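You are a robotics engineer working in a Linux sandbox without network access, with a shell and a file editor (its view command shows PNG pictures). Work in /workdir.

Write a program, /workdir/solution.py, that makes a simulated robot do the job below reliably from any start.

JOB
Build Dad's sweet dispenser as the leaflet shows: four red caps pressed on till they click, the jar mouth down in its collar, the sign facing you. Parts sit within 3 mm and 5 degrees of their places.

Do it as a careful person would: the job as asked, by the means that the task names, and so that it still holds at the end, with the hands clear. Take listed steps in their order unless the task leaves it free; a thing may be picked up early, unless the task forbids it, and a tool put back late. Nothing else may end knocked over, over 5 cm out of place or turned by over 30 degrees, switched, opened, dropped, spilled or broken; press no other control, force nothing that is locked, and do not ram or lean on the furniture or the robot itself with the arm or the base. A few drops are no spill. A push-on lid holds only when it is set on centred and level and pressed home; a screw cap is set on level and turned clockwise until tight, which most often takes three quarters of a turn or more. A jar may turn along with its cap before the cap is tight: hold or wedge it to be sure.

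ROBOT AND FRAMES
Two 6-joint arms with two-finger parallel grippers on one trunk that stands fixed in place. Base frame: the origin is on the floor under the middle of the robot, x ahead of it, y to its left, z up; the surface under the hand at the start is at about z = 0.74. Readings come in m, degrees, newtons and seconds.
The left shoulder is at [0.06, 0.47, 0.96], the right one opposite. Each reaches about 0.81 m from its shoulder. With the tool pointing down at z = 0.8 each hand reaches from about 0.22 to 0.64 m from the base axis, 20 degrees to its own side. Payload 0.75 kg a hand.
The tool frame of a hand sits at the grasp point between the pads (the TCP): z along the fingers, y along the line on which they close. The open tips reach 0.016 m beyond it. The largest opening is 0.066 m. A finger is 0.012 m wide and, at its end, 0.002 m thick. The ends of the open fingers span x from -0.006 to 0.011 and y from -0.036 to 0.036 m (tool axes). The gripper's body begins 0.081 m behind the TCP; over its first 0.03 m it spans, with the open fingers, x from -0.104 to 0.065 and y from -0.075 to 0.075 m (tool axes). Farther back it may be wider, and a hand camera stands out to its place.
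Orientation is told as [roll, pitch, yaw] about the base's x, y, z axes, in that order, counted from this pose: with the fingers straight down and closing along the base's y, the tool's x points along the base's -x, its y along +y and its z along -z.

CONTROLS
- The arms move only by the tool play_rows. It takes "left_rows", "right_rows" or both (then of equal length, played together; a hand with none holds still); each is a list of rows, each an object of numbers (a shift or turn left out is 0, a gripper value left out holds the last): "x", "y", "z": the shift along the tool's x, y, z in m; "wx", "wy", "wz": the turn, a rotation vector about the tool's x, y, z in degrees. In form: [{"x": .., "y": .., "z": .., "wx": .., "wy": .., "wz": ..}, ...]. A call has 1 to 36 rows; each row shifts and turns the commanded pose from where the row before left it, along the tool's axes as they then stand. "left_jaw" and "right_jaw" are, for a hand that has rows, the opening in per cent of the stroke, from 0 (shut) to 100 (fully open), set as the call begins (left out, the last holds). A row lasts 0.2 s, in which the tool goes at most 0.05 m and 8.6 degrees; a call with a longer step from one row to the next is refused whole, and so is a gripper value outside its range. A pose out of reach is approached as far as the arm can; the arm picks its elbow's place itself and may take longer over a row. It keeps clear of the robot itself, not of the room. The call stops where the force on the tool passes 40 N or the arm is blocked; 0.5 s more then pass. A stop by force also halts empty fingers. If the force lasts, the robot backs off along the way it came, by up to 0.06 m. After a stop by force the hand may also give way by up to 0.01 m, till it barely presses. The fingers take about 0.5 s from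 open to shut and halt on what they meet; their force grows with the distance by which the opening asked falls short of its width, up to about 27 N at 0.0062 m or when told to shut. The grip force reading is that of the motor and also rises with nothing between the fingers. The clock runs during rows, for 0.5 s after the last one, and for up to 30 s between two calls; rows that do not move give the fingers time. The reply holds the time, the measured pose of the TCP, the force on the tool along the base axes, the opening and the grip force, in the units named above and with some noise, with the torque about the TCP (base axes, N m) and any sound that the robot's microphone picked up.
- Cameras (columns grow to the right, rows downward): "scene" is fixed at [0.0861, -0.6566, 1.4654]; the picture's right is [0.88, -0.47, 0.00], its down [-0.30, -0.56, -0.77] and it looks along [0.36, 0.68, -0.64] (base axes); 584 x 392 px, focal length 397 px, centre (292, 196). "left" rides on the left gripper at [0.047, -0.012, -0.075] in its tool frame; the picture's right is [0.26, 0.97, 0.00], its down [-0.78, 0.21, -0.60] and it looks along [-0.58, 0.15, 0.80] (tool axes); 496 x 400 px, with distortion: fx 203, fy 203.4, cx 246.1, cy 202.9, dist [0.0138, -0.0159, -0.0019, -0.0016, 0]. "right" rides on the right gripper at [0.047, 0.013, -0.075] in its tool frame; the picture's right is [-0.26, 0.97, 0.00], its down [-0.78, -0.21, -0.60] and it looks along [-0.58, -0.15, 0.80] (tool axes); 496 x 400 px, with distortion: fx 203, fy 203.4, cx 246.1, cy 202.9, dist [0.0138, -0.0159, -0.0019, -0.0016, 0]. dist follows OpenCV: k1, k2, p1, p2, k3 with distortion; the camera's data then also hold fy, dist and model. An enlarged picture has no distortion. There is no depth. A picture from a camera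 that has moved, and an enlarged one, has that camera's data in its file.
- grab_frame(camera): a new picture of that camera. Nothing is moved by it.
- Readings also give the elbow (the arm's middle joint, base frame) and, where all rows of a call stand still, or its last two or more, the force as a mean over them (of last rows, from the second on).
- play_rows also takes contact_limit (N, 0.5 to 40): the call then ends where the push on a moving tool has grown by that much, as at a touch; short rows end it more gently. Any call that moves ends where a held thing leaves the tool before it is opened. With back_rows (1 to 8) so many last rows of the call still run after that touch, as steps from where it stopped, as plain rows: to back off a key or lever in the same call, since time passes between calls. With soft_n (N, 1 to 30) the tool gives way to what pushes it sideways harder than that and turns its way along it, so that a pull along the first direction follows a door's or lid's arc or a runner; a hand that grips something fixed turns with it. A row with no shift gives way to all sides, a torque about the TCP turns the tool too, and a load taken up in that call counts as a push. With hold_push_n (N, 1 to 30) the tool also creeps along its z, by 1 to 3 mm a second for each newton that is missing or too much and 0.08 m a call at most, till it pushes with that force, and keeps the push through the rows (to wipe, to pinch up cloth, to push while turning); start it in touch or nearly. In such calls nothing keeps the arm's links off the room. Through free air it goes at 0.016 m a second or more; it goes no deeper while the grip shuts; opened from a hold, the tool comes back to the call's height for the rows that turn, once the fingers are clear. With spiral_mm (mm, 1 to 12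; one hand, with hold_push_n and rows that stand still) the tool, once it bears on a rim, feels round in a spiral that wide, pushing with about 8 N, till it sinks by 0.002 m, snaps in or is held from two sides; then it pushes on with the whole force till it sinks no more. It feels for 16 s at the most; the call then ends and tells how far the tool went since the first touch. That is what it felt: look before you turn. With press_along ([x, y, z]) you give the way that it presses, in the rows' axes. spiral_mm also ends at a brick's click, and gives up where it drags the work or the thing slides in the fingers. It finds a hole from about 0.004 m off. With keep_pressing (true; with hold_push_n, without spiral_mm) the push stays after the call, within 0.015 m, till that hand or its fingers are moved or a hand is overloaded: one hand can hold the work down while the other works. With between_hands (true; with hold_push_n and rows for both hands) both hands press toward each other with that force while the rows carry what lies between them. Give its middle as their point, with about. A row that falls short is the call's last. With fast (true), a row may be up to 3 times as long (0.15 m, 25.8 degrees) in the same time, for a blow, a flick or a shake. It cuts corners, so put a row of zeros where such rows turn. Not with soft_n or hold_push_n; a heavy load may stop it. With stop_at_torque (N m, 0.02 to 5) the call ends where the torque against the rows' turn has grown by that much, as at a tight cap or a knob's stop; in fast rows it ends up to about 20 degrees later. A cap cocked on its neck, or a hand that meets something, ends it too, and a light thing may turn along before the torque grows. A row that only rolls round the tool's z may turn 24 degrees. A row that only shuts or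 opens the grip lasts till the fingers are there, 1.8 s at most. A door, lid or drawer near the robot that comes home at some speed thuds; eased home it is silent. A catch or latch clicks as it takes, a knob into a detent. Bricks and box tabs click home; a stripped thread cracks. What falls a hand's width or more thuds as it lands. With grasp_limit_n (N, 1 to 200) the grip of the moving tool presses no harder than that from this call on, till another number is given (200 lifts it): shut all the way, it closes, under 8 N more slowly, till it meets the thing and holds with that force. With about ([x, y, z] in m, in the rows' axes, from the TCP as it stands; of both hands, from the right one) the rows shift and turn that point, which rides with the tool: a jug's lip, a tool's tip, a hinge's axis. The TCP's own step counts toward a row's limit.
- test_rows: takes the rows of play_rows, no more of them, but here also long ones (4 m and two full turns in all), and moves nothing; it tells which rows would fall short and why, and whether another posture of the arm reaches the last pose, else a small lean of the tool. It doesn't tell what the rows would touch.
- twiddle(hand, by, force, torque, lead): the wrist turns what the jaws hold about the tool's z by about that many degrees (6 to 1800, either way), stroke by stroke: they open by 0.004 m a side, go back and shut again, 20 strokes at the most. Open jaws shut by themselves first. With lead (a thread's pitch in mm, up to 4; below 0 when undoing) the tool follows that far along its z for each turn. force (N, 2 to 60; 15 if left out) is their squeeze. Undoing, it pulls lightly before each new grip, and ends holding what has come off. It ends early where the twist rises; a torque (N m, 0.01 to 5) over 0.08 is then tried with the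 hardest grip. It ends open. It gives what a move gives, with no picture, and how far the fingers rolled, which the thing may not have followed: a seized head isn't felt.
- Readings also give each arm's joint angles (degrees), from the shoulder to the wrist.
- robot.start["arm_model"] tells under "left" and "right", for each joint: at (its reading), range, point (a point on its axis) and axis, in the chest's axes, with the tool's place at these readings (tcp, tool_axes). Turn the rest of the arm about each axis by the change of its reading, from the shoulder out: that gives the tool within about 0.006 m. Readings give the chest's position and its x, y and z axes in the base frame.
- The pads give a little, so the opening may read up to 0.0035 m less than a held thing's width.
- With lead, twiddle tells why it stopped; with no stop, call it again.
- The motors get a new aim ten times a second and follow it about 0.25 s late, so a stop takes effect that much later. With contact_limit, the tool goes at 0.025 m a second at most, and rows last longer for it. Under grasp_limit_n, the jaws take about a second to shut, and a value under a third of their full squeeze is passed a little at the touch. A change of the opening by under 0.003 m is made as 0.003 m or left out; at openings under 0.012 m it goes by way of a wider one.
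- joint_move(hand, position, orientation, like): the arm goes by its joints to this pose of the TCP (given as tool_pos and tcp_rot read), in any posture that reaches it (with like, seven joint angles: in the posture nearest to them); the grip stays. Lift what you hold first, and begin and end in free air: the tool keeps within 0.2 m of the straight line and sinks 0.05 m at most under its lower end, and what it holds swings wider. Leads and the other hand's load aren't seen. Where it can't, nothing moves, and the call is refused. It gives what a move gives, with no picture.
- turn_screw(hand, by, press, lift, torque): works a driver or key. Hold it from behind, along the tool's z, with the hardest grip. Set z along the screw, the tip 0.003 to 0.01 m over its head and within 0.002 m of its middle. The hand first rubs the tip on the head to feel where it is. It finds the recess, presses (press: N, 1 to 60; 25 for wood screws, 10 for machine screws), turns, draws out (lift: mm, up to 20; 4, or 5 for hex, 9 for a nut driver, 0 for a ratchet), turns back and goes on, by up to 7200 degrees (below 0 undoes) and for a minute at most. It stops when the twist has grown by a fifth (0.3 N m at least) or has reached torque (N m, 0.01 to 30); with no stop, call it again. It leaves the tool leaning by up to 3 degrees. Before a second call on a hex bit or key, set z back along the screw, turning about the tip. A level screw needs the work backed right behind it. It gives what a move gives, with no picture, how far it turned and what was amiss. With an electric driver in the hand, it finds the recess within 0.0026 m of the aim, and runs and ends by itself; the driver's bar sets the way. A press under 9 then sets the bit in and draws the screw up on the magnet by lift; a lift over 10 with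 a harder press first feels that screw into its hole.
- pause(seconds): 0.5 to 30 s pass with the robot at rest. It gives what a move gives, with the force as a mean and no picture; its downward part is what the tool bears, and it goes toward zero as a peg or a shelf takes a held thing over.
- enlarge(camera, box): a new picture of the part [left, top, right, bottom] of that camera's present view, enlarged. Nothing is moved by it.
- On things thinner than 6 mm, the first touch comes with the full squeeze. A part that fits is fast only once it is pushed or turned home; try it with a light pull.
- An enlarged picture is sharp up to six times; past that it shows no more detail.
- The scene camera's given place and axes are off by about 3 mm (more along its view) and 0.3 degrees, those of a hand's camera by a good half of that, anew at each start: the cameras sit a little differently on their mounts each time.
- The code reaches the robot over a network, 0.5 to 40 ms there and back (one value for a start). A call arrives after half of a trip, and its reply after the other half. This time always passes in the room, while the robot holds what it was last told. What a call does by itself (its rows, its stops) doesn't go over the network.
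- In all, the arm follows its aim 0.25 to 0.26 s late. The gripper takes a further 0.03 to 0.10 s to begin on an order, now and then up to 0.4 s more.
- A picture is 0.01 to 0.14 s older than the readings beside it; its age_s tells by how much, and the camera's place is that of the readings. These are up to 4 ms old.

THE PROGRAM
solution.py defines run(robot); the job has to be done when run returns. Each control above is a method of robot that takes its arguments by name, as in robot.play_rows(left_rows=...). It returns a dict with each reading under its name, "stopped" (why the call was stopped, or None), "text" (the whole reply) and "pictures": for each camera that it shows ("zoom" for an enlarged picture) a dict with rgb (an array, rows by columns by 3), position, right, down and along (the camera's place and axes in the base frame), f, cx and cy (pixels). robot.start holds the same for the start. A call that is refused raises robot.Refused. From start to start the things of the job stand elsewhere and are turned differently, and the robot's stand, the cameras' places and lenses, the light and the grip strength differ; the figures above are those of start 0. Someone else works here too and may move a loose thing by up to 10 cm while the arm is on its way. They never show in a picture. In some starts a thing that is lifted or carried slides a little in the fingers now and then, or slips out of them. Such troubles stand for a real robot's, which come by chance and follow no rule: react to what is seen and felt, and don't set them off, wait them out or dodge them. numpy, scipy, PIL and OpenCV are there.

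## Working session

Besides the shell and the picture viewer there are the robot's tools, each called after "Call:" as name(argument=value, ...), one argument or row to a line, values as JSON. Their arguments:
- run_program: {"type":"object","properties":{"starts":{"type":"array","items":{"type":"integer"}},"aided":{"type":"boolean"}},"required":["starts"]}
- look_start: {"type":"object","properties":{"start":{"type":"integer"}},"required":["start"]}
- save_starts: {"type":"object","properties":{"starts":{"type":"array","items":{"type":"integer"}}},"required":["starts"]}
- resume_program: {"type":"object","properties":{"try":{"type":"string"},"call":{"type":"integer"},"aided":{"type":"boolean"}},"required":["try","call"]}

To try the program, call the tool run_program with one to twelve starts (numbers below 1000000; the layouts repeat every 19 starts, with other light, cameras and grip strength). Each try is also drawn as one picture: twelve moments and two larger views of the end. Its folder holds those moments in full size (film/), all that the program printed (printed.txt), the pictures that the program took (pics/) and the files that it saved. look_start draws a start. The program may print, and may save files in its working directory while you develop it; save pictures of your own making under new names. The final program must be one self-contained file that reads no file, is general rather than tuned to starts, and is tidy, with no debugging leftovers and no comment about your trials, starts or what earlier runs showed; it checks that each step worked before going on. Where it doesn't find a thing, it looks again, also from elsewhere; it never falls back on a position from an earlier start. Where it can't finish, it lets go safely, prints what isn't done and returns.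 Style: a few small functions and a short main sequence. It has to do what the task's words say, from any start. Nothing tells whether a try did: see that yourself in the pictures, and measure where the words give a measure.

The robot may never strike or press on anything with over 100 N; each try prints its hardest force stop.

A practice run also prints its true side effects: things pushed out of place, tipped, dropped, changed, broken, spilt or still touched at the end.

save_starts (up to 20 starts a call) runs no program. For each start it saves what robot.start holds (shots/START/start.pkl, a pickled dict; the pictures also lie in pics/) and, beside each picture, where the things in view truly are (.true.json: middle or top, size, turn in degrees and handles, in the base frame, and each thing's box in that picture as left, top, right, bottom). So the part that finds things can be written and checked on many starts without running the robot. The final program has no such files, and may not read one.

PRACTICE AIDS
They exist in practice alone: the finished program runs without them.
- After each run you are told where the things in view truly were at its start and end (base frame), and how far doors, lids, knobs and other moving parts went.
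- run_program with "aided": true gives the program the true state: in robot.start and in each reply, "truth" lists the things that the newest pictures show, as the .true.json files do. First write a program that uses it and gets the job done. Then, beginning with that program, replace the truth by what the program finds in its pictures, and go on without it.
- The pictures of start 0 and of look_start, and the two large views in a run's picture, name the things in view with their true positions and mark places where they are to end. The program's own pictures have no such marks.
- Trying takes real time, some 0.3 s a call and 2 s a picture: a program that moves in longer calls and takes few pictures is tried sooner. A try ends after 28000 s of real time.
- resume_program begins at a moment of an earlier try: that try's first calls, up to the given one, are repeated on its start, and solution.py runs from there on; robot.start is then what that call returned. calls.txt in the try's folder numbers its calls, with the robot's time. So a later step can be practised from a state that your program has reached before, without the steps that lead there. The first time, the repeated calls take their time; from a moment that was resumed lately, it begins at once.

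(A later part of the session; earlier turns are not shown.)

```bash
cd /workdir && cat src/p7_job.py
```

```text
# ------------------------------------------------------------------------------------ handling

ASKEW = (3, 3, 3, 0.5, 0.5, 0.5)
SETTLED = (1.5, 1.5, 2, 2, 2, 2)
HOME = 2.5


def note(*words):
    pass


def draw_back(arm, distance):
    arm.slide(backed(arm.pose, distance), 25)


def reach_in(arm, tool, away):
    """Go down the tool's axis to a pose, correcting on the way; draws back if something is in the way."""
    for distance, allowed in ((max(away / 2, 16), 12), (7, 11), (0, 9), (0, 7), (0, 4.5)):
        if norm(six(inv(backed(tool, distance)) @ arm.pose)[:3]) > (1.3 if allowed > 5 else 3):
            arm.slide(backed(tool, distance), free=False)
            if (arm.pose - arm.bound_for)[2, 3] > allowed:
                draw_back(arm, away - distance + 10)
                raise Stuck("something is in the way of the %s hand" % arm.name)
            arm.learn()


def grasp(bench, arm, thing, grip, gap):
    """Look at a thing from close by, and close the fingers on it."""
    planned, tool = thing.pose, thing.pose @ grip.tool
    away = stand_off(thing, planned, tool)
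    park(bench, arm.other)
    if arm.gap < FULL_GAP - 3:
        arm.jaw(FULL_GAP)
    go_to(bench, arm, backed(tool, away))
    if not look_again(bench, arm, thing):
        raise Stuck("the %s is not where it was" % thing.name, thing)
    if norm(thing.corners - apply(planned, thing.shape.corners)).max() > 9:
        raise Stuck("the %s does not stand as planned" % thing.name)
    if gap < FULL_GAP:
        arm.jaw(gap)
    reach_in(arm, thing.pose @ grip.tool, away)
    note("grasp", thing.name, six(inv(thing.pose @ grip.tool) @ arm.pose))
    arm.jaw(0)
    note(" gap", arm.gap, grip.width, (arm.pose - arm.bound_for)[:3, 3])
    if not grip.width - PAD_GIVE < arm.gap < grip.width + 3:
        arm.jaw(gap)
        draw_back(arm, away)
        raise Stuck("the fingers missed the %s" % thing.name)


def lifted_share(bench, arm, start):
    """Look what share of the hand's lift the held part has gone along from where it stood, and allow for that."""
    part, holds, results = arm.load, (start @ inv(arm.load.local), arm.hold.pose), []
    view = arm.picture(np.vstack([part.corners, apply(start, part.shape.corners)]), 1.25)
    for share in np.linspace(1, 0, 8):
        arm.hold.put(between(*holds, share), arm)
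        if results and (results[0][0] > 0.75 or part.corners[:, 2].max() < apply(arm.pose, TIP)[2]):
            break
        results.append((fit([view], [part], in_hand(arm), bench.known()) - 0.15 * (share < 1), share))
    score, share = max(results)
    note(" lifted", part.name, np.array([r[0] for r in results]) * 10, share)
    share = share if score > 0.45 else 1
    arm.hold.put(between(*holds, share), arm)
    return share


def pick(bench, arm, part, grip):
    """Take a part and lift it out of where it stands; if it stays behind, let go of it again."""
    part.grips_tried.append(grip.tool)
    grasp(bench, arm, part, grip, min(FULL_GAP, grip.width + 16))
    start, parent = part.pose, part.parent
    along_pads = six(pose(-PAD) @ inv(arm.pose) @ part.pose @ grip.tool @ pose(PAD)) * [1, 0, 1, 0, 1, 0]
    arm.hold.local, part.local, part.parent = pose(PAD) @ from_six(along_pads), pose(-PAD) @ inv(grip.tool), arm.hold
    arm.load, arm.grip, arm.sounds, arm.goal = part, grip, [], arm.told_joints
    arm.slide(raised(arm.pose, 35), 8)
    if lifted_share(bench, arm, start) < 0.2:
        release(bench, arm, start, parent)
        raise Stuck("the %s has not come up with the hand" % part.name)


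def hidden_by(covers, eye, points, grow=-0.1):
    """Which of the points lie behind one of these (shape, pose) as seen from the eye."""
    return np.any([shape.hides(apply(inv(P), eye), apply(inv(P), points), grow) for shape, P in covers], axis=0)


def depth_cue(part, T, eye, sight, covers, hand):
    """How many mm of a part's outline at T show from the eye in such a way that they tell its depth along a line of sight."""
    ids = part.shape.outline(apply(inv(T), eye))
    points = apply(T, part.shape.points[ids])
    normals = np.cross(part.shape.along[ids] @ T[:3, :3].T, points - eye)
    shown = ~(hidden_by(covers, eye, points) | hidden_by(hand, eye, points, 2.5))
    return shown @ (part.shape.length[ids] * (normals @ unit(sight) / (norm(normals) + 1e-9)) ** 2)


def post_watcher(bench, arm, seat):
    """Bring the other hand to a new place from which it sees the held part go into a seat, across the pads if it can."""
    part, watcher, tool = arm.load, arm.other, seat.handover @ inv(arm.carried)
    points = apply(raised(seat.pose, seat.depth + 4), part.shape.points[part.shape.points[:, 2].argsort()[::3]])
    foot, weights = points[:len(points) // 4].mean(0), np.linspace(1, 0.2, len(points))
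    ways = (tool, backed(tool, 90), raised(tool, seat.depth - seat.glide + HOVER), arm.pose)
    busy = bench.standing() + [shape for T in ways for shape in arm.body(arm.solve(T), FULL_GAP)]
    covers = [(t.shape, t.pose) for t in bench.known() if not t.kind.clear and t is not part]
    hand_over, hand_down = [arm.body(arm.solve(T), arm.gap) for T in (ways[2], raised(tool, 2))]
    options, own_sight = [], foot - (tool @ arm.eye)[:3, 3]
    for distance, lean, sideways in itertools.product((240, 300, 380), (25, 40, 55), span(45, 15)):
        T = lookout(watcher, foot, distance, lean, sideways, 0)
        if watcher.room(T) > 5:
            eye = (T @ watcher.eye)[:3, 3]
            hidden = np.average(hidden_by(covers + hand_over, eye, points), weights=weights)
            cue = depth_cue(part, raised(seat.handover, 2), eye, own_sight, covers, hand_down) * (240 / distance) ** 2
            crossing = (np.sin(np.radians(angle(foot - eye, own_sight))) + abs(unit(foot - eye) @ tool[:3, 1])) / 2
            stale = watcher.watching and angle(foot - eye, foot - (watcher.pose @ watcher.eye)[:3, 3]) < 30
            options.append((hidden + 2 * max(0, 1 - cue / 15) - crossing + distance / 1000 + stale, T))
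    for _, T in sorted(options, key=lambda option: option[0]):
        if clearance(watcher.body(watcher.solve(T), watcher.gap), busy) >= 30:
            travel(bench, watcher, T)
            watcher.watching = True
            return


def look_at_seat(bench, arm, part, seat):
    """Pictures of a part and its seat from this hand and from its watcher, aligned with what bears the seat."""
    around = apply(seat.pose, part.shape.corners + 15 * np.sign(part.shape.corners) * [1, 1, 0])
    own, *others = [hand.picture(np.vstack([part.corners, around]), 1.25) for hand in (arm, arm.other) if hand is arm or hand.watching]
    seen = align(bench, own, seat.parent, seat.parent, AT_REST)
    others = [view for view in others if align(bench, view, seat.parent, view, ASKEW)]
    if not seen and not others:
        raise Stuck("the %s is not where it was" % seat.parent.name, seat.parent)
    return [own] + others


def in_hand(arm):
    """How freely a held part may have moved: along the pads rather than across them, and a sheet most of all."""
    return {arm.hold: (3, 0.5, 3, 0.15, 3, 0.15) if arm.load.kind in SHEETS else (3, 1, 3, 1, 3, 1)}


def find_in_hand(bench, arm, views):
    """Fit the held part; if that is poor, search for it between the pads and along the hand's line of sight."""
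    part, before = arm.load, arm.hold.local
    results = [(fit(views, [part], in_hand(arm), bench.known()), arm.hold.local)]
    if results[0][0] < 0.8:
        turns = [arm.pose @ before @ pose(turn=Y * turn) @ part.local for turn in span(24, 3)]
        shifts = grid(13, 1.3)[:, [0, 2, 1]] @ arm.pose[:3, :3].T
        starts = [T for view in views for T in rank_poses(view, part, turns, shifts, spread_for(view, part.middle, 1.3), 3)]
        starts += [pose(depth * unit(part.middle - views[0].pose[:3, 3])) @ part.pose for depth in (-6, -3, 3, 6)]
        for T in starts:
            arm.hold.put(T @ inv(part.local), arm)
            results.append((fit(views, [part], in_hand(arm), bench.known()) - 0.08, arm.hold.local))
    score, arm.hold.local = max(results, key=lambda result: result[0])
    note("  in hand", np.array([r[0] for r in results]) * 10, six(inv(before) @ arm.hold.local))
    if score < 0.35:
        arm.hold.local = before
        raise Stuck("the %s is not seen in the hand" % part.name)


def rise(part, seat):
    """How far the highest corner of a part is over its place in a seat."""
    return (part.corners - apply(seat.pose, part.shape.corners))[:, 2].max()


def watch(bench, arm, seat):
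    """Refine the poses of the held part and of its seat from pictures; gives the part's rise."""
    part = arm.load
    before = arm.hold.local  # note
    views = look_at_seat(bench, arm, part, seat)
    find_in_hand(bench, arm, views)
    hosts = [t for t in bench.riding(seat.parent) if t.kind is seat.host]
    loose = {**in_hand(arm), seat.parent: NEARLY, **{view: NEARLY[:5] + (0.3,) for view in views[1:]}}
    fit(views, [part] + hosts, loose, bench.known())
    note(" watch", len(views), agreement([Edges(v, part, bench.known()) for v in views]) * 10, six(inv(before) @ arm.hold.local), "at", six(inv(seat.pose) @ part.pose), "rise", rise(part, seat))
    return rise(part, seat)


def lower(arm, target, height, free=True):
    """Bring the held part to a height over a pose."""
    arm.slide(raised(target, height) @ inv(arm.carried), 8, free)
    note("  lower %.1f" % height, six(inv(target) @ arm.load.pose))


def sweeps(arm, wide):
    """A pattern of shifts, one a row: fast along the line on which the fingers close, and slowly across it."""
    rows = int(6 * np.ceil(1.4 * wide)) or 2
    k, closing = np.arange(1, rows + 1), unit(arm.pose[:2, 1])
    return wide * (np.outer(np.sin(k * np.pi / 3), closing) + np.outer(0.7 * np.sin(2 * np.pi * k / rows), closing[::-1] * [-1, 1]))


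def let_down(arm, target, rim, end, widest=3.0):
    """Let the held part down to a height over a pose, keeping it in line, and most slowly at the rim of its seat.

    Where it stalls it is pressed lightly and swept about, ever wider, till it sinks or that is given up.
    """
    part, aimed, slack = arm.load, np.inf, 11.0
    for _ in range(40):
        miss = np.r_[(target - part.pose)[:3, 3], six(target @ inv(part.pose))[3:]]
        height, inside = -miss[2], -miss[2] < rim - 3
        taken_up = np.clip(height - aimed, 0, slack) if height > rim + 1.5 else 0
        aimed, slack = min(aimed + taken_up, height), slack - taken_up
        pressed = height - aimed
        note("  creep %.1f" % aimed, six(inv(target) @ part.pose))
        if height < end or arm.clicked or pressed > (10 if inside and height > HOME else 4):
            return
        drop = np.clip(max((aimed - rim - 1) / 2, min(rim - height - 1, (aimed - end) / 2, 6 - pressed)), 0.8, 5)
        wide = min((pressed + 0.5) / (1 + inside), widest) if pressed > 0.7 and height > HOME else 0
        step = np.r_[0.7 * miss[:2], -drop, np.clip(0.5 * miss[3:5], -0.3, 0.3), 0.7 * miss[5]]
        arm.creep(apply(part.pose, Z * part.shape.corners[:, 2].min()), step, sweeps(arm, wide), inside and height > 8)
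        aimed -= drop


def press_till_click(arm, point, most):
    """Push a point of the tool straight down, harder and harder, till a cap clicks or the tool slips past it."""
    aim = start = arm.pose
    try:
        for force in range(4, most, 3):
            if arm.clicked or (start - arm.pose)[2, 3] > 8:
                break
            arm.press(aim, apply(arm.pose, point), -force * Z)
            aim = pose(0.5 * (start - arm.pose)[:3, 3] * [1, 1, 0]) @ aim
            note("  press", force, (arm.pose - start)[:3, 3], arm.reply[arm.name + "_contact_force"])
    except Stuck as trouble:
        print(trouble)
    arm.relax()


def press_home(bench, arm, seat):
    """Press the held cap on, lightly at first; False if it stays silent and a look from a new place shows it off its peg."""
    for most in (8, 17):
        press_till_click(arm, arm.carried[:3, 3], most)
        if arm.clicked or not arm.holds:
            break
        post_watcher(bench, arm, seat)
        watch(bench, arm, seat)
        off = six(inv(seat.pose) @ arm.load.pose)
        if norm(off[:3]) > 4 or norm(off[3:5]) > 12:
            return False
    return True


def tamp(bench, arm, cap, seat):
    """Press a cap home with the shut fingertips, where it was too tight for the grip on its sides."""
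    for _ in range(3):
        inspect(bench, arm, cap, seat)
        tip = TIP + X * np.clip(-25 * arm.pose[2, 0], -4, 4)
        tool = pose(apply(cap.pose, 16 * Z) - apply(arm.pose, tip)) @ arm.pose
        arm.jaw(0)
        for height in (16, 9, 5, 3):
            arm.slide(raised(tool, height), 8)
        arm.slide(raised(tool, -1), 8, False)
        press_till_click(arm, tip, 36)
        arm.slide(raised(arm.pose, 25))
        arm.jaw(FULL_GAP)
        if arm.clicked:
            return
    if not arm.sounds:
        cap.put(cap.pose)
        raise Stuck("the %s does not click" % cap.name)


def lowest(bench, arm, seat):
    """The least height over a seat to which the hand can bring its part without meeting anything."""
    for height in np.arange(1, 9 if arm.load.kind is DISH else 4) + seat.glide:
        tool = raised(seat.pose, height) @ inv(arm.carried)
        if arm.room(tool) > 0 and clearance(arm.body(arm.solve(tool), arm.gap), bench.standing()) > 0:
            return height


def insert(bench, arm, seat):
    """Line the held part up over a seat and let it in; a cap is pressed on.

    Where it stays on the rim it is lifted and tried again, a little further to the side to which it has tipped.
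    """
    part, rim, aside = arm.load, seat.depth, np.zeros(3)
    travel(bench, arm, way_out(bench, arm, raised(seat.pose, rim + HOVER) @ inv(arm.carried)))
    for attempt in range(6):
        if attempt % 2 == 0:
            post_watcher(bench, arm, seat)
            watch(bench, arm, seat)
        lower(arm, seat.pose, rim + 12, attempt == 0)
        watch(bench, arm, seat)
        end = lowest(bench, arm, seat)
        note("  lowest", end)
        if end is None:
            break
        let_down(arm, pose(aside) @ seat.pose, rim, max(rim - 3.5, end), 2.5 + attempt / 2)
        if arm.clicked or watch(bench, arm, seat) < max(rim - 1, end + 3):
            let_down(arm, seat.pose, rim, end)
            down = arm.clicked or watch(bench, arm, seat) < end + 3 + 0.3 * seat.glide
            if down and (part.kind is not CAP or press_home(bench, arm, seat)):
                return
        if angle(part.pose[:3, 2], Z) > 2.5:
            aside = 0.7 * aside + 0.8 * unit(part.pose[:3, 2] * [1, 1, 0])
        arm.relax()
        arm.slide(raised(arm.pose, max(rim + 3 - rise(part, seat), 4)), 8, False)
    lower(arm, seat.pose, rim + HOVER, False)
    raise Stuck("the %s does not go in" % part.name)


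def set_down(bench, arm, target):
    """Put the held part down on a free spot and let go."""
    part = arm.load
    go_to(bench, arm, raised(target, HOVER) @ inv(arm.carried))
    find_in_hand(bench, arm, [arm.picture(part.corners, 1.4)])
    lower(arm, target, 12)
    let_down(arm, target, 0, -4, 0)
    release(bench, arm, bench.upright(part))


def release(bench, arm, T, parent=None):
    """Let go of the part, which comes to rest at T, opening as wide as there is room for, and draw back."""
    part, gaps = arm.load, np.minimum(arm.grip.width + np.array([23, 17, 12, 7.5]), FULL_GAP)
    arm.relax()
    arm.jaw(next((gap for gap in gaps if clearance(fingers(raised(arm.pose, 4), gap), bench.standing()) > 2.5), gaps[-1]))
    part.put(T, parent)
    arm.load, arm.goal = None, arm.told_joints
    draw_back(arm, stand_off(part, T, arm.pose))
    arm.jaw(FULL_GAP)


def inspect(bench, arm, part, seat):
    """Look whether a part that was let go of sits right down in its seat; if not, it counts as loose again."""
    part.put(seat.pose)
    views, results = look_at_seat(bench, arm, part, seat), []
    for height in np.arange(0, seat.depth + 6, 3.0):
        part.put(raised(seat.pose, height))
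        results.append((fit(views, [part], {part: SETTLED}, bench.known()) - 0.08 * (height > 0), part.pose))
        if results[0][0] > 0.8:
            break
    score, T = max(results, key=lambda result: result[0])
    off = six(inv(seat.pose) @ T)
    note("inspect", part.name, np.array([r[0] for r in results]) * 10, off)
    part.put(T)
    if score < 0.5 - 0.15 * part.kind.clear:
        raise Stuck("the %s is not in its place" % part.name, part)
    if norm(off[:3]) > 3 or norm(off[3:5]) > 5:
        raise Stuck("the %s does not sit right" % part.name)
    part.put(seat.pose, seat.parent)


def move_part(bench, part, regrip):
    """Take a part to its seat, or to a spot from which another grip takes it there, or else make room for that."""
    bench.level_base()
    move = plan_move(bench, part, regrip) or plan_room(bench, part)
    part, arm, seat = move.part, move.arm, move.seat
    note("plan", part.name, move.arm.name, bool(seat and seat.parent is bench.base), "%.1f" % move.cost, six(move.grip.tool))
    if arm.load is None:
        pick(bench, arm, part, move.grip)
    if seat is None:
        return set_down(bench, arm, move.target)
    try:
        insert(bench, arm, seat)
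    except Stuck:
        if arm.holds or norm((part.pose - seat.pose)[:2, 3]) > 8:
            raise
        print("The %s has slipped out over its place." % part.name)
    release(bench, arm, seat.pose, seat.parent)
    if not arm.clicked:
        (tamp if part.kind is CAP else inspect)(bench, arm, part, seat)


def install(bench, part):
    """Move a part till it is in its seat; one that is still in a hand from a failed try is gripped anew."""
    if part.local is None:
        search(bench, part)
    for moves in range(5):
        if part in bench.loose():
            move_part(bench, part, moves == 0)
    if part in bench.loose():
        raise Stuck("the %s does not get to its place" % part.name)


def review(bench):
    """Look the dispenser over from both sides; the parts that do not show in their places count as lost."""
    views, corners = [], np.vstack([t.corners for t in bench.riding(bench.base)])
    for arm, sideways in itertools.product(bench.arms, (0, 35)):
        park(bench, arm.other)
        if go_and_see(bench, arm, bench.base.middle + 70 * Z, 300, 35, sideways * arm.side):
            view = arm.picture(corners)
            views += [view] if align(bench, view, bench.base, view, ASKEW) else []
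    for part in bench.parts:
        edges = [Edges(view, part, bench.known()) for view in views]
        scores = [agreement([e]) for e in edges if e.shown > 0.3]
        note("review", part.name, np.array(scores) * 10, np.array([e.shown for e in edges]) * 10)
        if len(scores) > 1 and max(scores) < 0.35:
            part.local, part.parent = None, None


# ------------------------------------------------------------------------------------ the base


def plan_drag(bench, target):
    """The move that takes the base as far as may be towards a pose. Only the land between the mortises turns it."""
    base = bench.base
    for share in (1, 0.7, 0.4, 0.2):
        end, best = between(base.pose, target, share), Move(np.inf)
        grips = [g for g in all_grips(base) if g.width > 20 or abs(yaw_of(inv(base.pose) @ end)) < 4]
        for arm in bench.arms:
            smooth = [g for g in grips if all(strain(arm, [between(base.pose, end, s) @ g.tool for s in (a, a + 0.34)]) < np.inf
                                              for a in (0, 0.33, 0.66))]
            for grip in smooth:
                grip.rank = 0 if grip.width > 20 else 10
            move = best_move([arm], Station(bench, base, [base.pose], 0, 12), Station(bench, base, [end], 0, 12), smooth, best.cost)
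            best = move if move.arm else best
        if best.arm:
            return best
    raise Stuck("the base is out of reach")


def drag(bench, move):
    """Grip the base and slide it to a pose in short steps; the command runs ahead by as much as the arm trails."""
    arm, base, gap, turns = move.arm, bench.base, move.grip.width + 12, move.grip.width > 20
    grasp(bench, arm, base, move.grip, gap)
    start, command = base.pose, arm.pose
    count = int(max(norm((move.target - start)[:2, 3]) / 20, abs(yaw_of(inv(start) @ move.target)) / 12)) + 1
    for k in range(1, count + 6):
        before, way = arm.pose, between(start, move.target, min(k / count, 1))
        miss, turn = (way - base.pose)[:3, 3] * [1, 1, 0], turns * yaw_of(inv(base.pose) @ way)
        if k > count and norm(miss) < 5 and abs(turn) < 2.5:
            break
        about = base.pose[:3, 3] + (command - arm.pose)[:3, 3]
        command = pose(about + 0.8 * miss, Z * 0.8 * turn) @ pose(-about) @ command
        if norm((command - arm.pose)[:3, 3]) > 100 or arm.room(command) < -6:
            break
        arm.slide(command, 8, False)
        guess = arm.pose @ inv(before) @ base.pose
        base.put(flat(*guess[:2, 3], base.pose[2, 3], yaw_of(guess)))
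        seen = k % 2 or look_again(bench, arm, base, 21)
        note(" drag", seen, six(base.pose), miss, turn, (arm.pose - command)[:3, 3], arm.gap)
        if not seen:
            break
    arm.relax()
    arm.jaw(gap)
    arm.goal = arm.told_joints
    draw_back(arm, 60)
    arm.jaw(FULL_GAP)
    if not look_again(bench, arm, base, 21):
        raise Stuck("the base is not where it was", base)


def bring_base(bench):
    """Slide the base to the front of the mat, where both hands reach it, with its front to the robot."""
    for _ in range(8):
        goal, middle = base_goal(bench)
        (x, y), turn = bench.base.pose[:2, 3], wrap(yaw_of(goal) - yaw_of(bench.base.pose))
        if norm(goal[:2, 3] - (x, y)) < 14 and abs(turn) < 5:
            return
        if abs(turn) > 20:
            centred = abs(y - middle) < 8 and x < goal[0, 3] + 40
            goal = flat(goal[0, 3] + 10, middle, goal[2, 3], yaw_of(bench.base.pose) + centred * np.clip(turn, -100, 100))
        move = plan_drag(bench, goal)
        note("plan drag", move.arm.name, move.cost, move.grip.width, six(move.grip.tool), six(move.target))
        drag(bench, move)
    raise Stuck("the base does not get to its place")
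```

```bash
cd /workdir && cat src/p2_kit.py src/p6_grip.py
```

```text
# ------------------------------------------------------------------------------------ the kit
# Each part's frame is that of the finished dispenser: x to the right, y to the back, z up.

TABLE, TRAY_FLOOR, BASE_THICK, RACK_DEPTH = 740.0, 6.0, 30.0, 12.0
BOTH = (-1, 1)
OAK, PINE, BIRCH, GLASS = (0.33, -0.3, 0.28), (0.22, -0.31, 0.26), (0.1, -0.17, 0.2), (-0.2, 0.03, 0.2)
TEAL, RED, GREY = (-0.65, 0.08, 0.4), (0.95, -0.06, 0.45), (0.03, 0.03, 0.19)


class Kind:
    """What is known of one sort of part.

    tint, patches: its colour, and points of its body that show it.
    grips: (point, closing axis, width) for the pads.
    twins: turns about z that leave it the same.
    depth: how far it goes into its seat.
    """

    def __init__(self, shape, tint, patches, grips=(), twins=(0,), depth=0.0, clear=False):
        self.shape, self.tint, self.patches = shape, tint, np.array(patches, float)
        self.grips, self.twins, self.depth, self.clear = grips, twins, depth, clear

    def colour(self, logs):
        """How well pixels, given as logarithms, have this kind's tint: (red - green, blue - green, tolerance)."""
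        if self.tint is None:
            return np.ones(logs.shape[:-1], np.float32)
        off = np.hypot(logs[..., 0] - logs[..., 1] - self.tint[0], logs[..., 2] - logs[..., 1] - self.tint[1])
        return np.exp(-(off / self.tint[2]) ** 4)


class Thing(Node):
    """A part, the base or a tray. A part has a seat, given from the base."""

    def __init__(self, name, kind, seat=None):
        super().__init__()
        self.name, self.kind, self.shape, self.seat = name, kind, kind.shape, seat
        self.grips_tried = []

    @property
    def corners(self):
        return apply(self.pose, self.shape.corners)

    @property
    def middle(self):
        return apply(self.pose, self.shape.middle)


class Seat(Node):
    """Where a part goes, on the base or a tray: how deep it goes in there, and the kind of thing that takes it.

    A sheet that is well into deep grooves is left to glide down the rest of them.
    """

    def __init__(self, local, parent, depth, host):
        super().__init__(local, parent)
        self.depth, self.host, self.glide = depth, host, 28.0 if depth > 50 else 0.0

    @property
    def handover(self):
        """The pose at which the hand lets go."""
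        return raised(self.pose, self.glide)


def peg(radius, tip, low, high, x, y):
    return lathe([(radius, low), (radius, high - 2.3), (tip, high)], (x, y, 0), sides=16)


def grips_round(height, width):
    return [((0, 0, height), pose(turn=Z * yaw)[:3, 0], width) for yaw in range(0, 180, 15)]


def sheet(half_width, height, tint, twins, depth, clear=False):
    return Kind(Shape([box(half_width, 2, (0, height))]), tint, box(half_width - 8, 0.1, (22, height - 8)),
                [((x, 0, height - 13), Y, 4) for x in (0, -11, 11)], twins, depth, clear)


def tray(fittings, slots):
    rim = [box(150, (s * 141, s * 145), (0, 14)) for s in BOTH] + [box((s * 146, s * 150), 145, (0, 14)) for s in BOTH]
    patches = [(x, y, TRAY_FLOOR) for x in span(130, 65) for y in span(125, 62)]
    return Kind(Shape([box(150, 145, (0, TRAY_FLOOR))] + rim + fittings, slots, step=4.1), BIRCH, patches)


ANY_TURN = tuple(range(0, 360, 15))
BASE = Kind(Shape([box(100, 85, (-28, 0))] + [peg(3.7, 2.9, 0, 9.5, 0, y) for y in (5, 45)],
                  [box((s * 34 - 9.5, s * 34 + 9.5), (-17.5, 67.5), (-12, 0)) for s in BOTH]
                  + [rod(23.8, -5, 0, (0, -51, 0)), box((40.5, 91.5), (-64.5, -59.5), (-10, 0))]),
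            OAK, box(75, 65, (0, 0)), [((0, y, -4), X, 49) for y in (15, 0, 30)] + [((0, 5, 9.5), a, 7.4) for _, a, _ in grips_round(0, 0)])
CHUTE = Kind(Shape([np.array([(x, y, z) for x in (-24, 24) for y, z in ((-42, 0), (42, 0), (42, 37.8), (-42, 12))])]),
             TEAL, box(15, 32, (8, 10)), [((0, y, z), X, 48) for y, z in ((8, 12), (24, 23), (-25, 11))], depth=9.5)
BOARD = Kind(Shape([box(8.9, 41.9, (0, 112))] + [peg(3, 1.9, 112, 132.5, 0, 20 * s) for s in BOTH],
                   [box((3.7, 8.9), (s * 31.65, s * 36.75), (52, 112)) for s in BOTH] + [box(8.9, 5.7, (81, 112))]),
             PINE, box(3, 25, (30, 95)), [((0, 0, 72), X, 17.8)], depth=12)
DRUM = Kind(Shape([rod(23, -23.8, 23.8, axis=0), rod(4.9, -46, 48, axis=0, sides=16),
                   lathe([(14, 48), (16, 50), (16, 59), (14, 61)], axis=0)]),
            RED, box((52, 57), 5, 5), [((x, 0, 0), Y, 46) for x in (4, -4, 12)], depth=49)
PANE = sheet(29.5, 59.5, None, (0, 180), 60, clear=True)
PANEL = sheet(29.5, 59.5, TEAL, (0, 180), 60)
SIGN = sheet(25, 46, GREY, (0,), 10)
PLATE = Kind(Shape([box(46, 42, (0, 11.9)), rod(28.5, 11.9, 26)],
                   [rod(24.4, 11.9, 26), rod(18, 0, 11.9)] + [rod(3.85, 0, 11.9, (34 * a, 20 * b, 0), sides=16) for a in BOTH for b in BOTH]),
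             PINE, box(38, 34, (11, 11)), grips_round(20, 57), (0, 180), 20.5)
CAP = Kind(Shape([lathe([(8, 0), (8, 12), (7.8, 12.9), (7.2, 13.7), (5.7, 14.8), (2.7, 15.8), (0, 16)], sides=24)]),
           RED, box(3, 3, (5, 11)), grips_round(10.5, 16), ANY_TURN, 8.6)
JAR = Kind(Shape([np.vstack([rounded(24.6, 11.3, 94.8), rounded(26.8, 13.5, 92.2), rounded(26.8, 13.5, 28.7), rod(22.6, 17, 17)]),
                  rod(22.6, 0, 17)]),
           GLASS, box(14, 14, (40, 80)), [((0, 0, 74), a, 54) for a in (X, Y)], (0, 90, 180, 270), 14, clear=True)
DISH = Kind(Shape([lathe([(20.8, 0), (27, 17)])], [lathe([(20, 1.4), (26.6, 17)])]),
            GREY, box(12, 12, (5, 12)), grips_round(16.5, 53), ANY_TURN, 5)
WOODWORK_TRAY = tray([box((-121, -10), (16.5, 123.5), (6, 17.5))] + [box((x - 4.8, x + 4.8), (-89, -63), (6, 38)) for x in (11, 80)],
                     [box((x - 9.5, x + 9.5), (27.5, 112.5), (10, 17.5)) for x in (-100, -30)]
                     + [box((x - 4.8, x + 4.8), (-81.7, -70.3), (28, 38)) for x in (11, 80)])
FITTINGS_TRAY = tray([box(135, (93, 117), (6, 22))],
                     [box((x - half, x + half), (102.4, 107.6), (10, 22)) for x, half in ((-92, 26), (0, 30.5), (92, 30.5))])
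SHEETS = (PANEL, SIGN, PANE)
WOODWORK, FITTINGS = (BOARD, DRUM, CHUTE, DISH), SHEETS + (PLATE, CAP, JAR)
HOSTS = {DRUM: BOARD, PANE: BOARD, PANEL: BOARD, PLATE: BOARD, CAP: BOARD, JAR: PLATE}
RACK_SLOTS = {BOARD: [(-100, 70, 10), (-30, 70, 10)], DRUM: [(45.5, -76, 33)],
              PANE: [(92, 105, 10), (0, 105, 10)], PANEL: [(0, 105, 10), (92, 105, 10)], SIGN: [(-92, 105, 10)]}


def leaflet_parts():
    """The parts in the order of the leaflet's steps."""
    caps = [Thing("cap %d" % (k + 1), CAP, flat(x, y, 111.9)) for k, (x, y) in enumerate(((-34, 45), (-34, 5), (34, 45), (34, 5)))]
    return [Thing("chute", CHUTE, flat(0, 25, 0)), Thing("right side board", BOARD, flat(34, 25, -12, 180)),
            Thing("left side board", BOARD, flat(-34, 25, -12)), Thing("drum", DRUM, flat(0, 25, 73.9)),
            Thing("acrylic pane", PANE, flat(0, -9.2, 40)), Thing("back panel", PANEL, flat(0, 59.2, 40)),
            Thing("top plate", PLATE, flat(0, 25, 100)), *caps, Thing("jar", JAR, flat(0, 25, 111.9)),
            Thing("dish", DISH, flat(0, -51, -5)), Thing("sign", SIGN, flat(66, -62, -10))]

# ------------------------------------------------------------------------------------ planning grips

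HOVER = 20.0


class Grip:
    """A way to hold a part: the tool's pose in the part's frame, and the part's width between the pads."""

    def __init__(self, tool, width, rank):
        self.tool, self.width, self.rank = tool, width, rank


def all_grips(thing):
    """The grips on a thing that leave room for the hand; those that were tried before rank lower."""
    grips = []
    for rank, (point, axis, width) in enumerate(thing.kind.grips):
        for closing, lean in itertools.product((np.array(axis), -np.array(axis)), range(-50, 51, 10)):
            T = pose(point)
            T[:3, :3] = np.c_[np.cross(closing, -Z), closing, -Z]
            tool = T @ pose(turn=Y * lean) @ pose(-PAD)
            aloft, body = raised(tool, 1000), [(thing.shape, pose(Z * 1000))]
            room = min(clearance([(PALM, aloft)], body, 15) / 15, clearance(fingers(aloft, width + 9), body, 4) / 4)
            tried = sum(norm(six(inv(tool) @ other)) < 16 for other in thing.grips_tried)
            if room > 0.3:
                grips.append(Grip(tool, width, (len(thing.kind.grips) < 9) * 0.2 * rank + 4 * (1 - room) ** 2 + 2 * tried))
    return grips


def stand_off(thing, T, tool):
    """How far to draw back along the tool until the tips are well above a thing that stands at T."""
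    return (apply(T, thing.shape.corners)[:, 2].max() + 22 - apply(tool, TIP)[2]) / max(-tool[2, 2], 0.6)


def strain(arm, tools, easy=62):
    """What these tool poses cost in lean and in stretch of the arm; infinite out of reach."""
    joints = [arm.solve(T) - arm.errors[:6] for T in tools]
    room, elbow = min(arm.room(T) for T in tools), min(q[2] for q in joints)
    if room < 3 or max(np.abs(q - joints[0]).max() for q in joints) > 60:
        return np.inf
    return (angle(tools[0][:3, 2], -Z) / 30) ** 2 + (max(0, easy - elbow) / 14) ** 2 + (max(0, 12 - room) / 8) ** 2


class Station:
    """Equally good poses at which a part is taken or left, and what that costs an arm with some grip."""

    def __init__(self, bench, thing, poses, lift, slack, easy=62):
        self.thing, self.poses, self.lift, self.slack, self.easy = thing, poses, lift, slack, easy
        self.standing, self.strains, self.crowdings = bench.standing([thing]), {}, {}

    def gap(self, grip):
        return min(FULL_GAP, grip.width + self.slack)

    def tools(self, grip, T):
        tool = T @ grip.tool
        return [tool, raised(tool, self.lift), backed(tool, stand_off(self.thing, T, tool))]

    def options(self, arm, grip):
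        """(strain, key, pose) for each pose, the easiest first."""
        options = []
        for T in self.poses:
            tool = T @ grip.tool
            key = (arm, (tool.round(2) + 0.0).tobytes())
            if key not in self.strains:
                self.strains[key] = strain(arm, self.tools(grip, T), self.easy) if tool[2, 2] < -0.55 else np.inf
            options.append((self.strains[key], key, T))
        return sorted(options, key=lambda option: option[0])

    def crowding(self, arm, grip, T):
        tool, lifted, away = self.tools(grip, T)
        cost = 0.0
        for at in (tool, between(tool, away, 0.4), away, lifted):
            body = arm.body(arm.solve(at), FULL_GAP if at is away else self.gap(grip))
            for shapes, wanted in ((body[:2], min(5, self.slack / 2 - 0.5)), (body[2:], 15)):
                share = clearance(shapes, self.standing, wanted) / wanted
                if share < 0.3:
                    return np.inf
                cost = max(cost, 4 * (1 - share) ** 2)
        return cost

    def cost(self, arm, grip, limit):
        """The least cost under the limit, and the pose that has it."""
        best = (limit, None)
        for cost, key, T in self.options(arm, grip):
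            if cost < best[0]:
                if key not in self.crowdings:
                    self.crowdings[key] = self.crowding(arm, grip, T)
                if cost + self.crowdings[key] < best[0]:
                    best = (cost + self.crowdings[key], T)
        return best


class Move:
    """One pick and put: which arm, which grip, and the part's pose at the end, which may be that of a seat."""

    def __init__(self, cost, arm=None, grip=None, target=None):
        self.cost, self.arm, self.grip, self.target = cost, arm, grip, target
        self.part, self.seat = None, None


def best_move(arms, source, station, grips, limit=np.inf):
    """The cheapest move from one station (none for a part in hand) to another that costs less than the limit."""
    options, best = [], Move(limit)
    for arm, grip in itertools.product(arms, grips):
        least = grip.rank + (source.options(arm, grip)[0][0] if source else 0)
        if least < limit:
            options.append((least + station.options(arm, grip)[0][0], arm, grip))
    for least, arm, grip in sorted(options, key=lambda option: option[0]):
        if least >= best.cost:
            break
        put, target = station.cost(arm, grip, best.cost - grip.rank)
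        if target is not None:
            take, start = source.cost(arm, grip, best.cost - grip.rank - put) if source else (0, target)
            if start is not None:
                best = Move(take + put + grip.rank, arm, grip, target)
    return best


def free_spots(bench, part, shunned):
    """Poses at which a part can be put down with room round it, and well away from the shunned things.

    They are well spread, and those between the arms come first.
    """
    shape, standing, places, spots = part.shape, bench.standing([part]), [], []
    foot = shape.corners[shape.corners[:, 2] < shape.corners[:, 2].min() + 12] * [1, 1, 0]
    wide, front = np.vstack([foot + 5 * np.sign(foot), foot / 2]), max(t.corners[:, 0].min() for t in bench.trays)
    for offset, yaw in itertools.product(grid(378, 18), (0, 90, 180, 270)[:4 // len(part.kind.twins) or 1]):
        if -90 < offset[1] < 180:
            T = flat(*apply(bench.base.pose, offset)[:2], 0, yaw_of(bench.base.pose) + yaw)
            floors, under = bench.floor(apply(T, wide)), apply(flat(*offset, yaw), wide) - Z
            firm = BASE.shape.holds(under).all() if floors[0] == TABLE + BASE_THICK else apply(T, wide)[:, 0].min() > front
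            if firm and np.ptp(floors) == 0 and all(norm(T[:2, 3] - t.middle[:2]) > t.shape.radius + 85 for t in shunned):
                places.append(raised(T, floors[0] - shape.corners[:, 2].min()))
    for T in sorted(places, key=lambda T: max(norm(T[:2, 3] - arm.shoulder[:2, 3]) for arm in bench.arms)):
        apart = all(norm(six(inv(spot) @ T)) > 17 + len(spots) for spot in spots)
        if apart and len(spots) < 48 and clearance([(shape, raised(T, 7))], standing, 6.5) > 6:
            spots.append(T)
    return spots


def plan_move(bench, part, regrip=False, shunned=()):
    """The next move of a part: to its seat, or else to a spot or a slot from which another grip takes it there.

    With things to shun it only goes to a spot away from them. None if there is no such move.
    """
    holders, grips, seats = [arm for arm in bench.arms if arm.load is part], all_grips(part), bench.seats(part)
    arms, firsts = holders or bench.arms, [Grip(inv(arm.carried), arm.grip.width, 0) for arm in holders] or grips
    source = None if holders else Station(bench, part, [part.pose], 35, 16)
    places = Station(bench, part, [seat.handover for seat in seats], seats[0].depth - seats[0].glide + HOVER, 8, 85)
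    best = Move(np.inf) if shunned else best_move(arms, source, places, firsts)
    best.cost += 100 * (regrip and bool(holders))
    if best.cost > 9:
        tips = [apply(T, shape.corners)[:, 2].min() for arm in holders for shape, T in fingers(inv(arm.carried), arm.gap)]
        drop = max([0] + [part.shape.corners[:, 2].min() + 3.5 - tip for tip in tips])
        seats += bench.slots(part)
        slots = [slot.pose for slot in bench.slots(part) if all(norm(t.pose[:3, 3] - slot.pose[:3, 3]) > 9 for t in bench.riding(slot.parent))]
        for spot in slots + ([] if part.kind in SHEETS else free_spots(bench, part, shunned)):
            station = Station(bench, part, [spot], HOVER + RACK_DEPTH, 16)
            above = Station(bench, part, [raised(spot, drop)], HOVER, 16) if drop else station
            first = best_move(arms, source, above, firsts, best.cost - 4)
            second = best_move(bench.arms, station, places, grips, best.cost - 4 - first.cost) if first.arm else first
            if second.arm:
                best, best.cost = first, first.cost + second.cost + 4
    if best.arm:
        best.part, best.seat = part, next((seat for seat in seats if np.allclose(seat.handover, best.target)), None)
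        return best


def plan_room(bench, part):
    """The move that takes away a loose neighbour which keeps the hands from a part."""
    others = [t for t in bench.loose() if t.local is not None and t.kind not in SHEETS + (DRUM,) and t is not part]
    near = [t for t in others if norm(t.middle - part.middle) < 140 and not any(arm.load for arm in bench.arms)]
    for other in sorted(near, key=lambda t: norm(t.middle[:2] - part.middle[:2])):
        place, other.local = other.local, None
        helps = plan_move(bench, part)
        other.local = place
        move = helps and plan_move(bench, other, shunned=(part, bench.base))
        if move:
            return move
    raise Stuck("no grip takes the %s to its place" % part.name)


def base_goal(bench):
    """The base's pose at the front of the mat, square to the trays, and the middle of the gap between them."""
    left, right = [apply(tray.pose, (150 * side, -145, 0)) for tray, side in zip(bench.trays, (1, -1))]
    middle, play = (left + right) / 2, max(0, (left[1] - right[1]) / 2 - 113)
    yaw = np.mean([yaw_of(tray.pose) for tray in bench.trays])
    y = np.clip(15, middle[1] - play, middle[1] + play)
    return flat(max(365, middle[0] + 30), y, TABLE + BASE_THICK, yaw), middle[1]
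```

```bash
cd /workdir && cat src/p3_arm.py
```

```text
# ------------------------------------------------------------------------------------ arms

LINKS = [((0, 0, 0), Z), ((0, 0, 0), Y), ((60, 0, 300), Y), ((0, 0, 0), Z), ((0, 0, 300), Y), ((0, 0, 0), Z)]
UPPER_ARM, FOREARM, HAND = np.hypot(60, 300), 300.0, 199.7
JOINT_LOW, JOINT_HIGH = np.array([-150, -60, 33, -150, 15, -170]), np.array([150, 80, 160, 150, 121, 170])
SLACK = np.array([0.28, 0.7, 0.4, 0, 0, 0.2])
STIFFNESS = np.array([43, 265, 227, 28, 40, 20]) * 1000 * np.pi / 180
DOWN = pose(turn=(0, 180, 0))
FULL_GAP, PAD_GIVE, FINEST = 66.0, 3.7, 5.0
PAD, TIP = np.array([3.0, 0, 11]), np.array([3.0, 0, 16])


class Stuck(Exception):
    """A step that cannot be done as planned; it may name a thing that has to be looked for."""

    def __init__(self, why, thing=None):
        super().__init__(why)
        self.thing = thing


def frames(joints):
    """Poses of the six joints and of the tool, from the shoulder."""
    T, out = np.eye(4), []
    for (shift, axis), turn in zip(LINKS, joints):
        T = T @ pose(shift, axis * turn)
        out.append(T)
    return out + [T @ pose((0, 0, HAND))]


def joints_for(T):
    """Joint angles for a tool pose given from the shoulder; out of reach the arm comes out straight."""
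    wrist = T[:3, 3] - HAND * T[:3, 2]
    d = np.clip(norm(wrist), 50, UPPER_ARM + FOREARM - 1e-6)
    waist, crook = np.degrees(np.arctan2(wrist[1], wrist[0])), np.degrees(np.arctan2(60, 300))
    upper = angle(wrist, Z) - np.degrees(np.arccos((UPPER_ARM**2 + d**2 - FOREARM**2) / (2 * UPPER_ARM * d)))
    bend = np.degrees(np.arccos((d**2 - UPPER_ARM**2 - FOREARM**2) / (2 * UPPER_ARM * FOREARM)))
    R = (pose(turn=Z * waist) @ pose(turn=Y * (upper + bend)))[:3, :3].T @ T[:3, :3]
    hand = np.degrees([np.arctan2(R[1, 2], R[0, 2]), np.arccos(np.clip(R[2, 2], -1, 1)), np.arctan2(R[2, 1], -R[2, 0])])
    return np.r_[waist, upper - crook, bend + crook, hand]


def finger_corners(side):
    """One finger with its pad at y = 0."""
    rings = [box((-1.5, 8.4), (0, 1.5), (16, 16)), box((-22, 21), (5.5, 22.5), (-40, -40)),
             box(27, (6, 27), (-57, -50)), box(18, (6, 27), (-75, -75))]
    return np.vstack(rings) * [1, side, 1]


FINGERS = {side: Shape([finger_corners(side)], step=6) for side in (-1, 1)}
PALM = Shape([box(28, 75, (-102, -76)), box((28, 66), 30, (-102, -70)), box((-125, -28), 24, (-142, -95)),
              box(36, 45, (-215, -102))], step=14)
LOWER_ARM = Shape([box(36, 40, (0, 325))], step=25)
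TRUNK = Solid(box((0, 175), 600, (0, 836)))


def fingers(T, gap):
    """Shapes and poses of the fingers of a tool at T."""
    return [(FINGERS[side], T @ pose((0, side * gap / 2, 0))) for side in BOTH]


def camera_pose(picture):
    T = np.eye(4)
    T[:3, :3] = Rotation.from_matrix(np.c_[picture["right"], picture["down"], picture["along"]]).as_matrix()
    T[:3, 3] = 1000 * np.asarray(picture["position"])
    return T


def rows_through(T, poses):
    """Rows from a pose through further ones, as finely as the robot takes them, and the pose at which they end."""
    rows = []
    for end in poses:
        step = six(inv(T) @ end)
        step = np.r_[step[:3].round(1), step[3:].round(2)]
        rows.append(dict(zip(("x", "y", "z", "wx", "wy", "wz"), (step / np.repeat([1000, 1], 3)).round(4).tolist())))
        T = T @ from_six(step)
    return rows, T


def in_steps(start, end, pace):
    """Joint vectors from after start to end, with the tool going at most pace mm from one to the next."""
    count, excess = 0, 2
    while excess > 1:
        count = int(count * excess) + 1
        path = [start + (end - start) * k / count for k in range(count + 1)]
        poses = [frames(q)[-1] for q in path]
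        steps = np.array([six(inv(A) @ B) for A, B in zip(poses, poses[1:])])
        excess = max(norm(steps[:, :3]).max() / pace, norm(steps[:, 3:]).max() / min(8.2, pace / 2.5))
    return path[1:]


class Arm(Node):
    """One arm. Its pose is where the tool truly is: the readings, put right by the errors found so far.

    The errors are offsets of the joints, of the camera's mount and of the shoulder, six values each.
    A joint trails its command by its droop, and by its slack to the side from which it came.
    """

    ERROR_SPREAD = np.array([1.5, 1.5, 1.5, 5, 5, 5, 2, 2, 2, 0.2, 0.2, 0.2, 6, 6, 6, 0.3, 0.3, 0.3])

    def __init__(self, robot, name):
        super().__init__()
        self.robot, self.name, self.side = robot, name, 1 if name == "left" else -1
        self.shoulder = pose((60, 470 * self.side, 960))
        self.errors, self.other, self.spare = np.zeros(18), None, np.eye(4)
        self.watching, self.creeping, self.sounds = False, False, []
        self.load, self.grip, self.hold = None, None, Node(pose(PAD), self)
        self.read(robot.start)
        self.command, self.goal = self.told_joints, self.told_joints
        self.droop, self.slack, self.heading = np.zeros(6), SLACK, np.zeros(6)
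        self.lens = robot.start["pictures"][name]
        self.mount = inv(self.told) @ camera_pose(self.lens)

    def read(self, reply):
        T = pose(1000 * np.array(reply[self.name + "_tool_pos"]))
        T[:3, :3] = Rotation.from_euler("xyz", reply[self.name + "_tcp_rot"], degrees=True).as_matrix()
        self.reply, self.gap = reply, 1000 * reply[self.name + "_finger_gap"]
        self.set_told(T @ DOWN)

    def set_errors(self, errors):
        self.errors = errors
        self.set_told(self.told)

    def set_told(self, told):
        self.told, self.told_joints = told, joints_for(inv(self.shoulder) @ told)
        self.joints = self.told_joints + self.errors[:6]
        self.root = self.shoulder @ from_six(self.errors[12:])
        self.local = self.tool_at(self.joints)

    @property
    def eye(self):
        """The camera's pose in the tool's frame."""
        return from_six(self.errors[6:12]) @ self.mount

    def camera_for(self, told_joints, errors):
        tool = self.shoulder @ from_six(errors[12:]) @ frames(told_joints + errors[:6])[-1]
        return tool @ from_six(errors[6:12]) @ self.mount

    def tool_at(self, joints):
        return self.root @ frames(joints)[-1]

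    def solve(self, T):
        return joints_for(inv(self.root) @ T)

    def room(self, T):
        """How far the joints are from their limits, the elbow's being the stretched arm, and the palm from the trunk."""
        joints = self.solve(T) - self.errors[:6]
        palm = apply(self.shoulder @ frames(joints)[-1], PALM.points)
        return min((joints - JOINT_LOW).min(), (JOINT_HIGH - joints).min(), TRUNK.distance(palm).min())

    def body(self, joints, gap):
        """Shapes and poses of the fingers, the palm and the forearm."""
        links = frames(joints)
        T = self.root @ links[-1]
        return fingers(T, gap) + [(PALM, T), (LOWER_ARM, self.root @ links[3])]

    @property
    def clicked(self):
        """Whether the part last picked has clicked home, and has not popped off again."""
        return bool(self.sounds) and self.sounds[-1] != "pop"

    @property
    def holds(self):
        """Whether the load is still between the pads."""
        return self.load is not None and self.gap > min(self.grip.width - PAD_GIVE, 0.7 * self.grip.width)

    @property
    def carried(self):
        """The load's pose in the tool's frame."""
        return self.hold.local @ self.load.local

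    @property
    def bound_for(self):
        """The pose at which the last command would leave the tool if nothing held it back."""
        return self.tool_at(self.goal + self.errors[:6])

    def jacobian(self, point):
        """How a point on the tool shifts, and the tool turns, for each degree of each joint."""
        links = [self.root @ T for T in frames(self.joints)]
        axes = [(T[:3, :3] @ axis, T[:3, 3]) for T, (_, axis) in zip(links, LINKS)]
        return np.array([np.r_[np.radians(np.cross(axis, point - at)), axis] for axis, at in axes]).T

    def call(self, control, **arguments):
        try:
            return control(**arguments)
        except self.robot.Refused as refusal:
            self.goal = self.told_joints
            raise Stuck("a call for the %s arm was refused: %s" % (self.name, refusal))

    def play(self, commands, **options):
        """Send the arm through these commanded joint angles, one set a row."""
        self.watching, self.creeping, held = False, False, self.holds
        for some in (commands[first:first + 36] for first in range(0, len(commands), 36)):
            rows, end = rows_through(frames(self.command)[-1] @ self.spare, [frames(q)[-1] for q in some])
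            self.read(self.call(self.robot.play_rows, **{self.name + "_rows": rows}, **options))
            self.command, self.spare = some[-1], inv(frames(some[-1])[-1]) @ end
            self.sounds += re.findall(r"\b(snap|click|pop)\b", self.reply["text"])
            if self.reply["stopped"]:
                self.command, self.goal, self.heading = self.told_joints, self.told_joints, np.zeros(6)
                raise Stuck("the %s arm was stopped: %s" % (self.name, self.reply["stopped"]))
            if held and not self.holds:
                self.goal = self.told_joints
                raise Stuck("the %s has slipped out of the fingers" % self.load.name)

    def commands_for(self, path, pace):
        """Commands that take the arm through a list of joint vectors, at most pace mm a row."""
        commands, self.heading = [self.command], np.zeros(6)
        for end in (q - self.errors[:6] for q in path):
            moves = np.abs(end - self.goal) > 0.03
            self.heading = np.where(moves, np.sign(end - self.goal), self.heading)
            lead = np.where(moves, self.droop + self.slack * self.heading, commands[-1] - self.goal)
            commands += in_steps(self.command, self.goal + lead, 40) if len(commands) == 1 else []
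            commands += in_steps(commands[-1], end + lead, pace)
            self.goal = end
        return commands[1:]

    def follow(self, path, pace, free=True):
        """Go through a list of joint vectors and come to rest. In free air, learn from where the arm ends."""
        far, commands = np.abs(path[-1] - self.joints).max() > 4, self.commands_for(path, pace)
        self.play(commands + commands[-1:] * (4 if pace > 20 else 2))
        if free:
            self.learn(far)

    def learn(self, far=False):
        """Learn how the joints trail, and count further moves from where the arm has got to. For free air only."""
        lag = self.command - self.told_joints - self.droop
        surprise = lag - np.where(self.heading != 0, self.slack * self.heading, np.clip(lag, -self.slack, self.slack))
        slack = np.clip(self.slack + (not far) * 0.3 * surprise * self.heading, 0.6 * SLACK, 1.8 * SLACK)
        droop = self.droop + surprise * (1 if far else np.where(SLACK > 0, 0.3, 0.5))
        self.slack, self.droop = slack, np.clip(droop, -3, 3)
        self.command = self.command - (droop - self.droop)
        self.goal = np.where(SLACK > 0, self.told_joints, self.command - self.droop)

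    def slide(self, T, pace=15.0, free=True):
        """Go straight to a tool pose."""
        start = self.bound_for
        step = six(inv(start) @ T)
        count = int(max(norm(step[:3]) / 15, norm(step[3:]) / 6)) + 1
        self.follow([self.solve(between(start, T, (k + 1) / count)) for k in range(count)], pace, free)

    def creep(self, point, step, sweeps, level):
        """Shift a point on the tool a little and turn the tool (six values), sweeping it about by one (x, y) a row.

        The wrist and the sinking shoulder do this, as the other joints stick when they turn back; those join in
        only to keep the tool level.
        """
        J, start, move = self.jacobian(point), self.command.copy(), np.zeros(6)
        if not self.creeping:
            start[:3] -= (0.6 * self.slack * np.where(np.arange(6) == 1, 2 * np.minimum(self.heading, 0), self.heading))[:3]
        ways, joints = (range(6), range(6)) if level else ([0, 1, 2, 5], [1, 3, 4, 5])
        move[joints] = np.linalg.solve(J[np.ix_(ways, joints)], step[ways])
        path = np.linspace(start, start + move, len(sweeps))
        path[:, 3:] += sweeps @ np.linalg.inv(J[[0, 1, 5], 3:])[:, :2].T
        self.play(list(path) + [start + move] * 2)
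        self.goal, self.creeping = np.where(SLACK > 0, self.told_joints, self.command - self.droop), True

    def press(self, T, point, force):
        """Aim at a tool pose, and so far beyond it that a point which is held back pushes with this force."""
        self.follow([self.solve(T) + force @ np.degrees(self.jacobian(point)[:3]) / STIFFNESS], 4, False)

    def relax(self):
        """Stop pressing on whatever holds the arm back."""
        self.play(in_steps(self.command, self.told_joints + self.droop, 15) + [self.told_joints + self.droop] * 2)
        self.goal, self.heading = self.told_joints, np.zeros(6)

    def jaw(self, gap):
        self.play([self.command] * 3, **{self.name + "_jaw": float(np.clip(100 * gap / FULL_GAP, 0, 100))})

    def picture(self, points=None, margin=1.15):
        """An enlarged picture of the hand's camera that holds these points, with at most FINEST pixels a mm."""
        size, centre = np.array(self.lens["rgb"].shape[1::-1], float), np.array([self.lens["cx"], self.lens["cy"]])
        low, high = np.zeros(2), size
        if points is not None:
            P = apply(inv(self.pose @ self.eye), points)
            pixels = np.clip(self.lens["f"] * P[:, :2] / np.maximum(P[:, 2:], 10) + centre, 0, size)
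            least = max(1 / 6, self.lens["f"] / (FINEST * max(P[:, 2].min(), 10)))
            half = size / 2 * min(max((margin * np.ptp(pixels, axis=0) / size).max(), least), 1)
            middle = np.clip((pixels.min(0) + pixels.max(0)) / 2, half, size - half)
            low, high = middle - half, middle + half
        data = self.call(self.robot.enlarge, camera=self.name, box=np.r_[low, high].round(1).tolist())["pictures"]["zoom"]
        self.set_told(camera_pose(data) @ inv(self.mount))
        return View(data, self)
```

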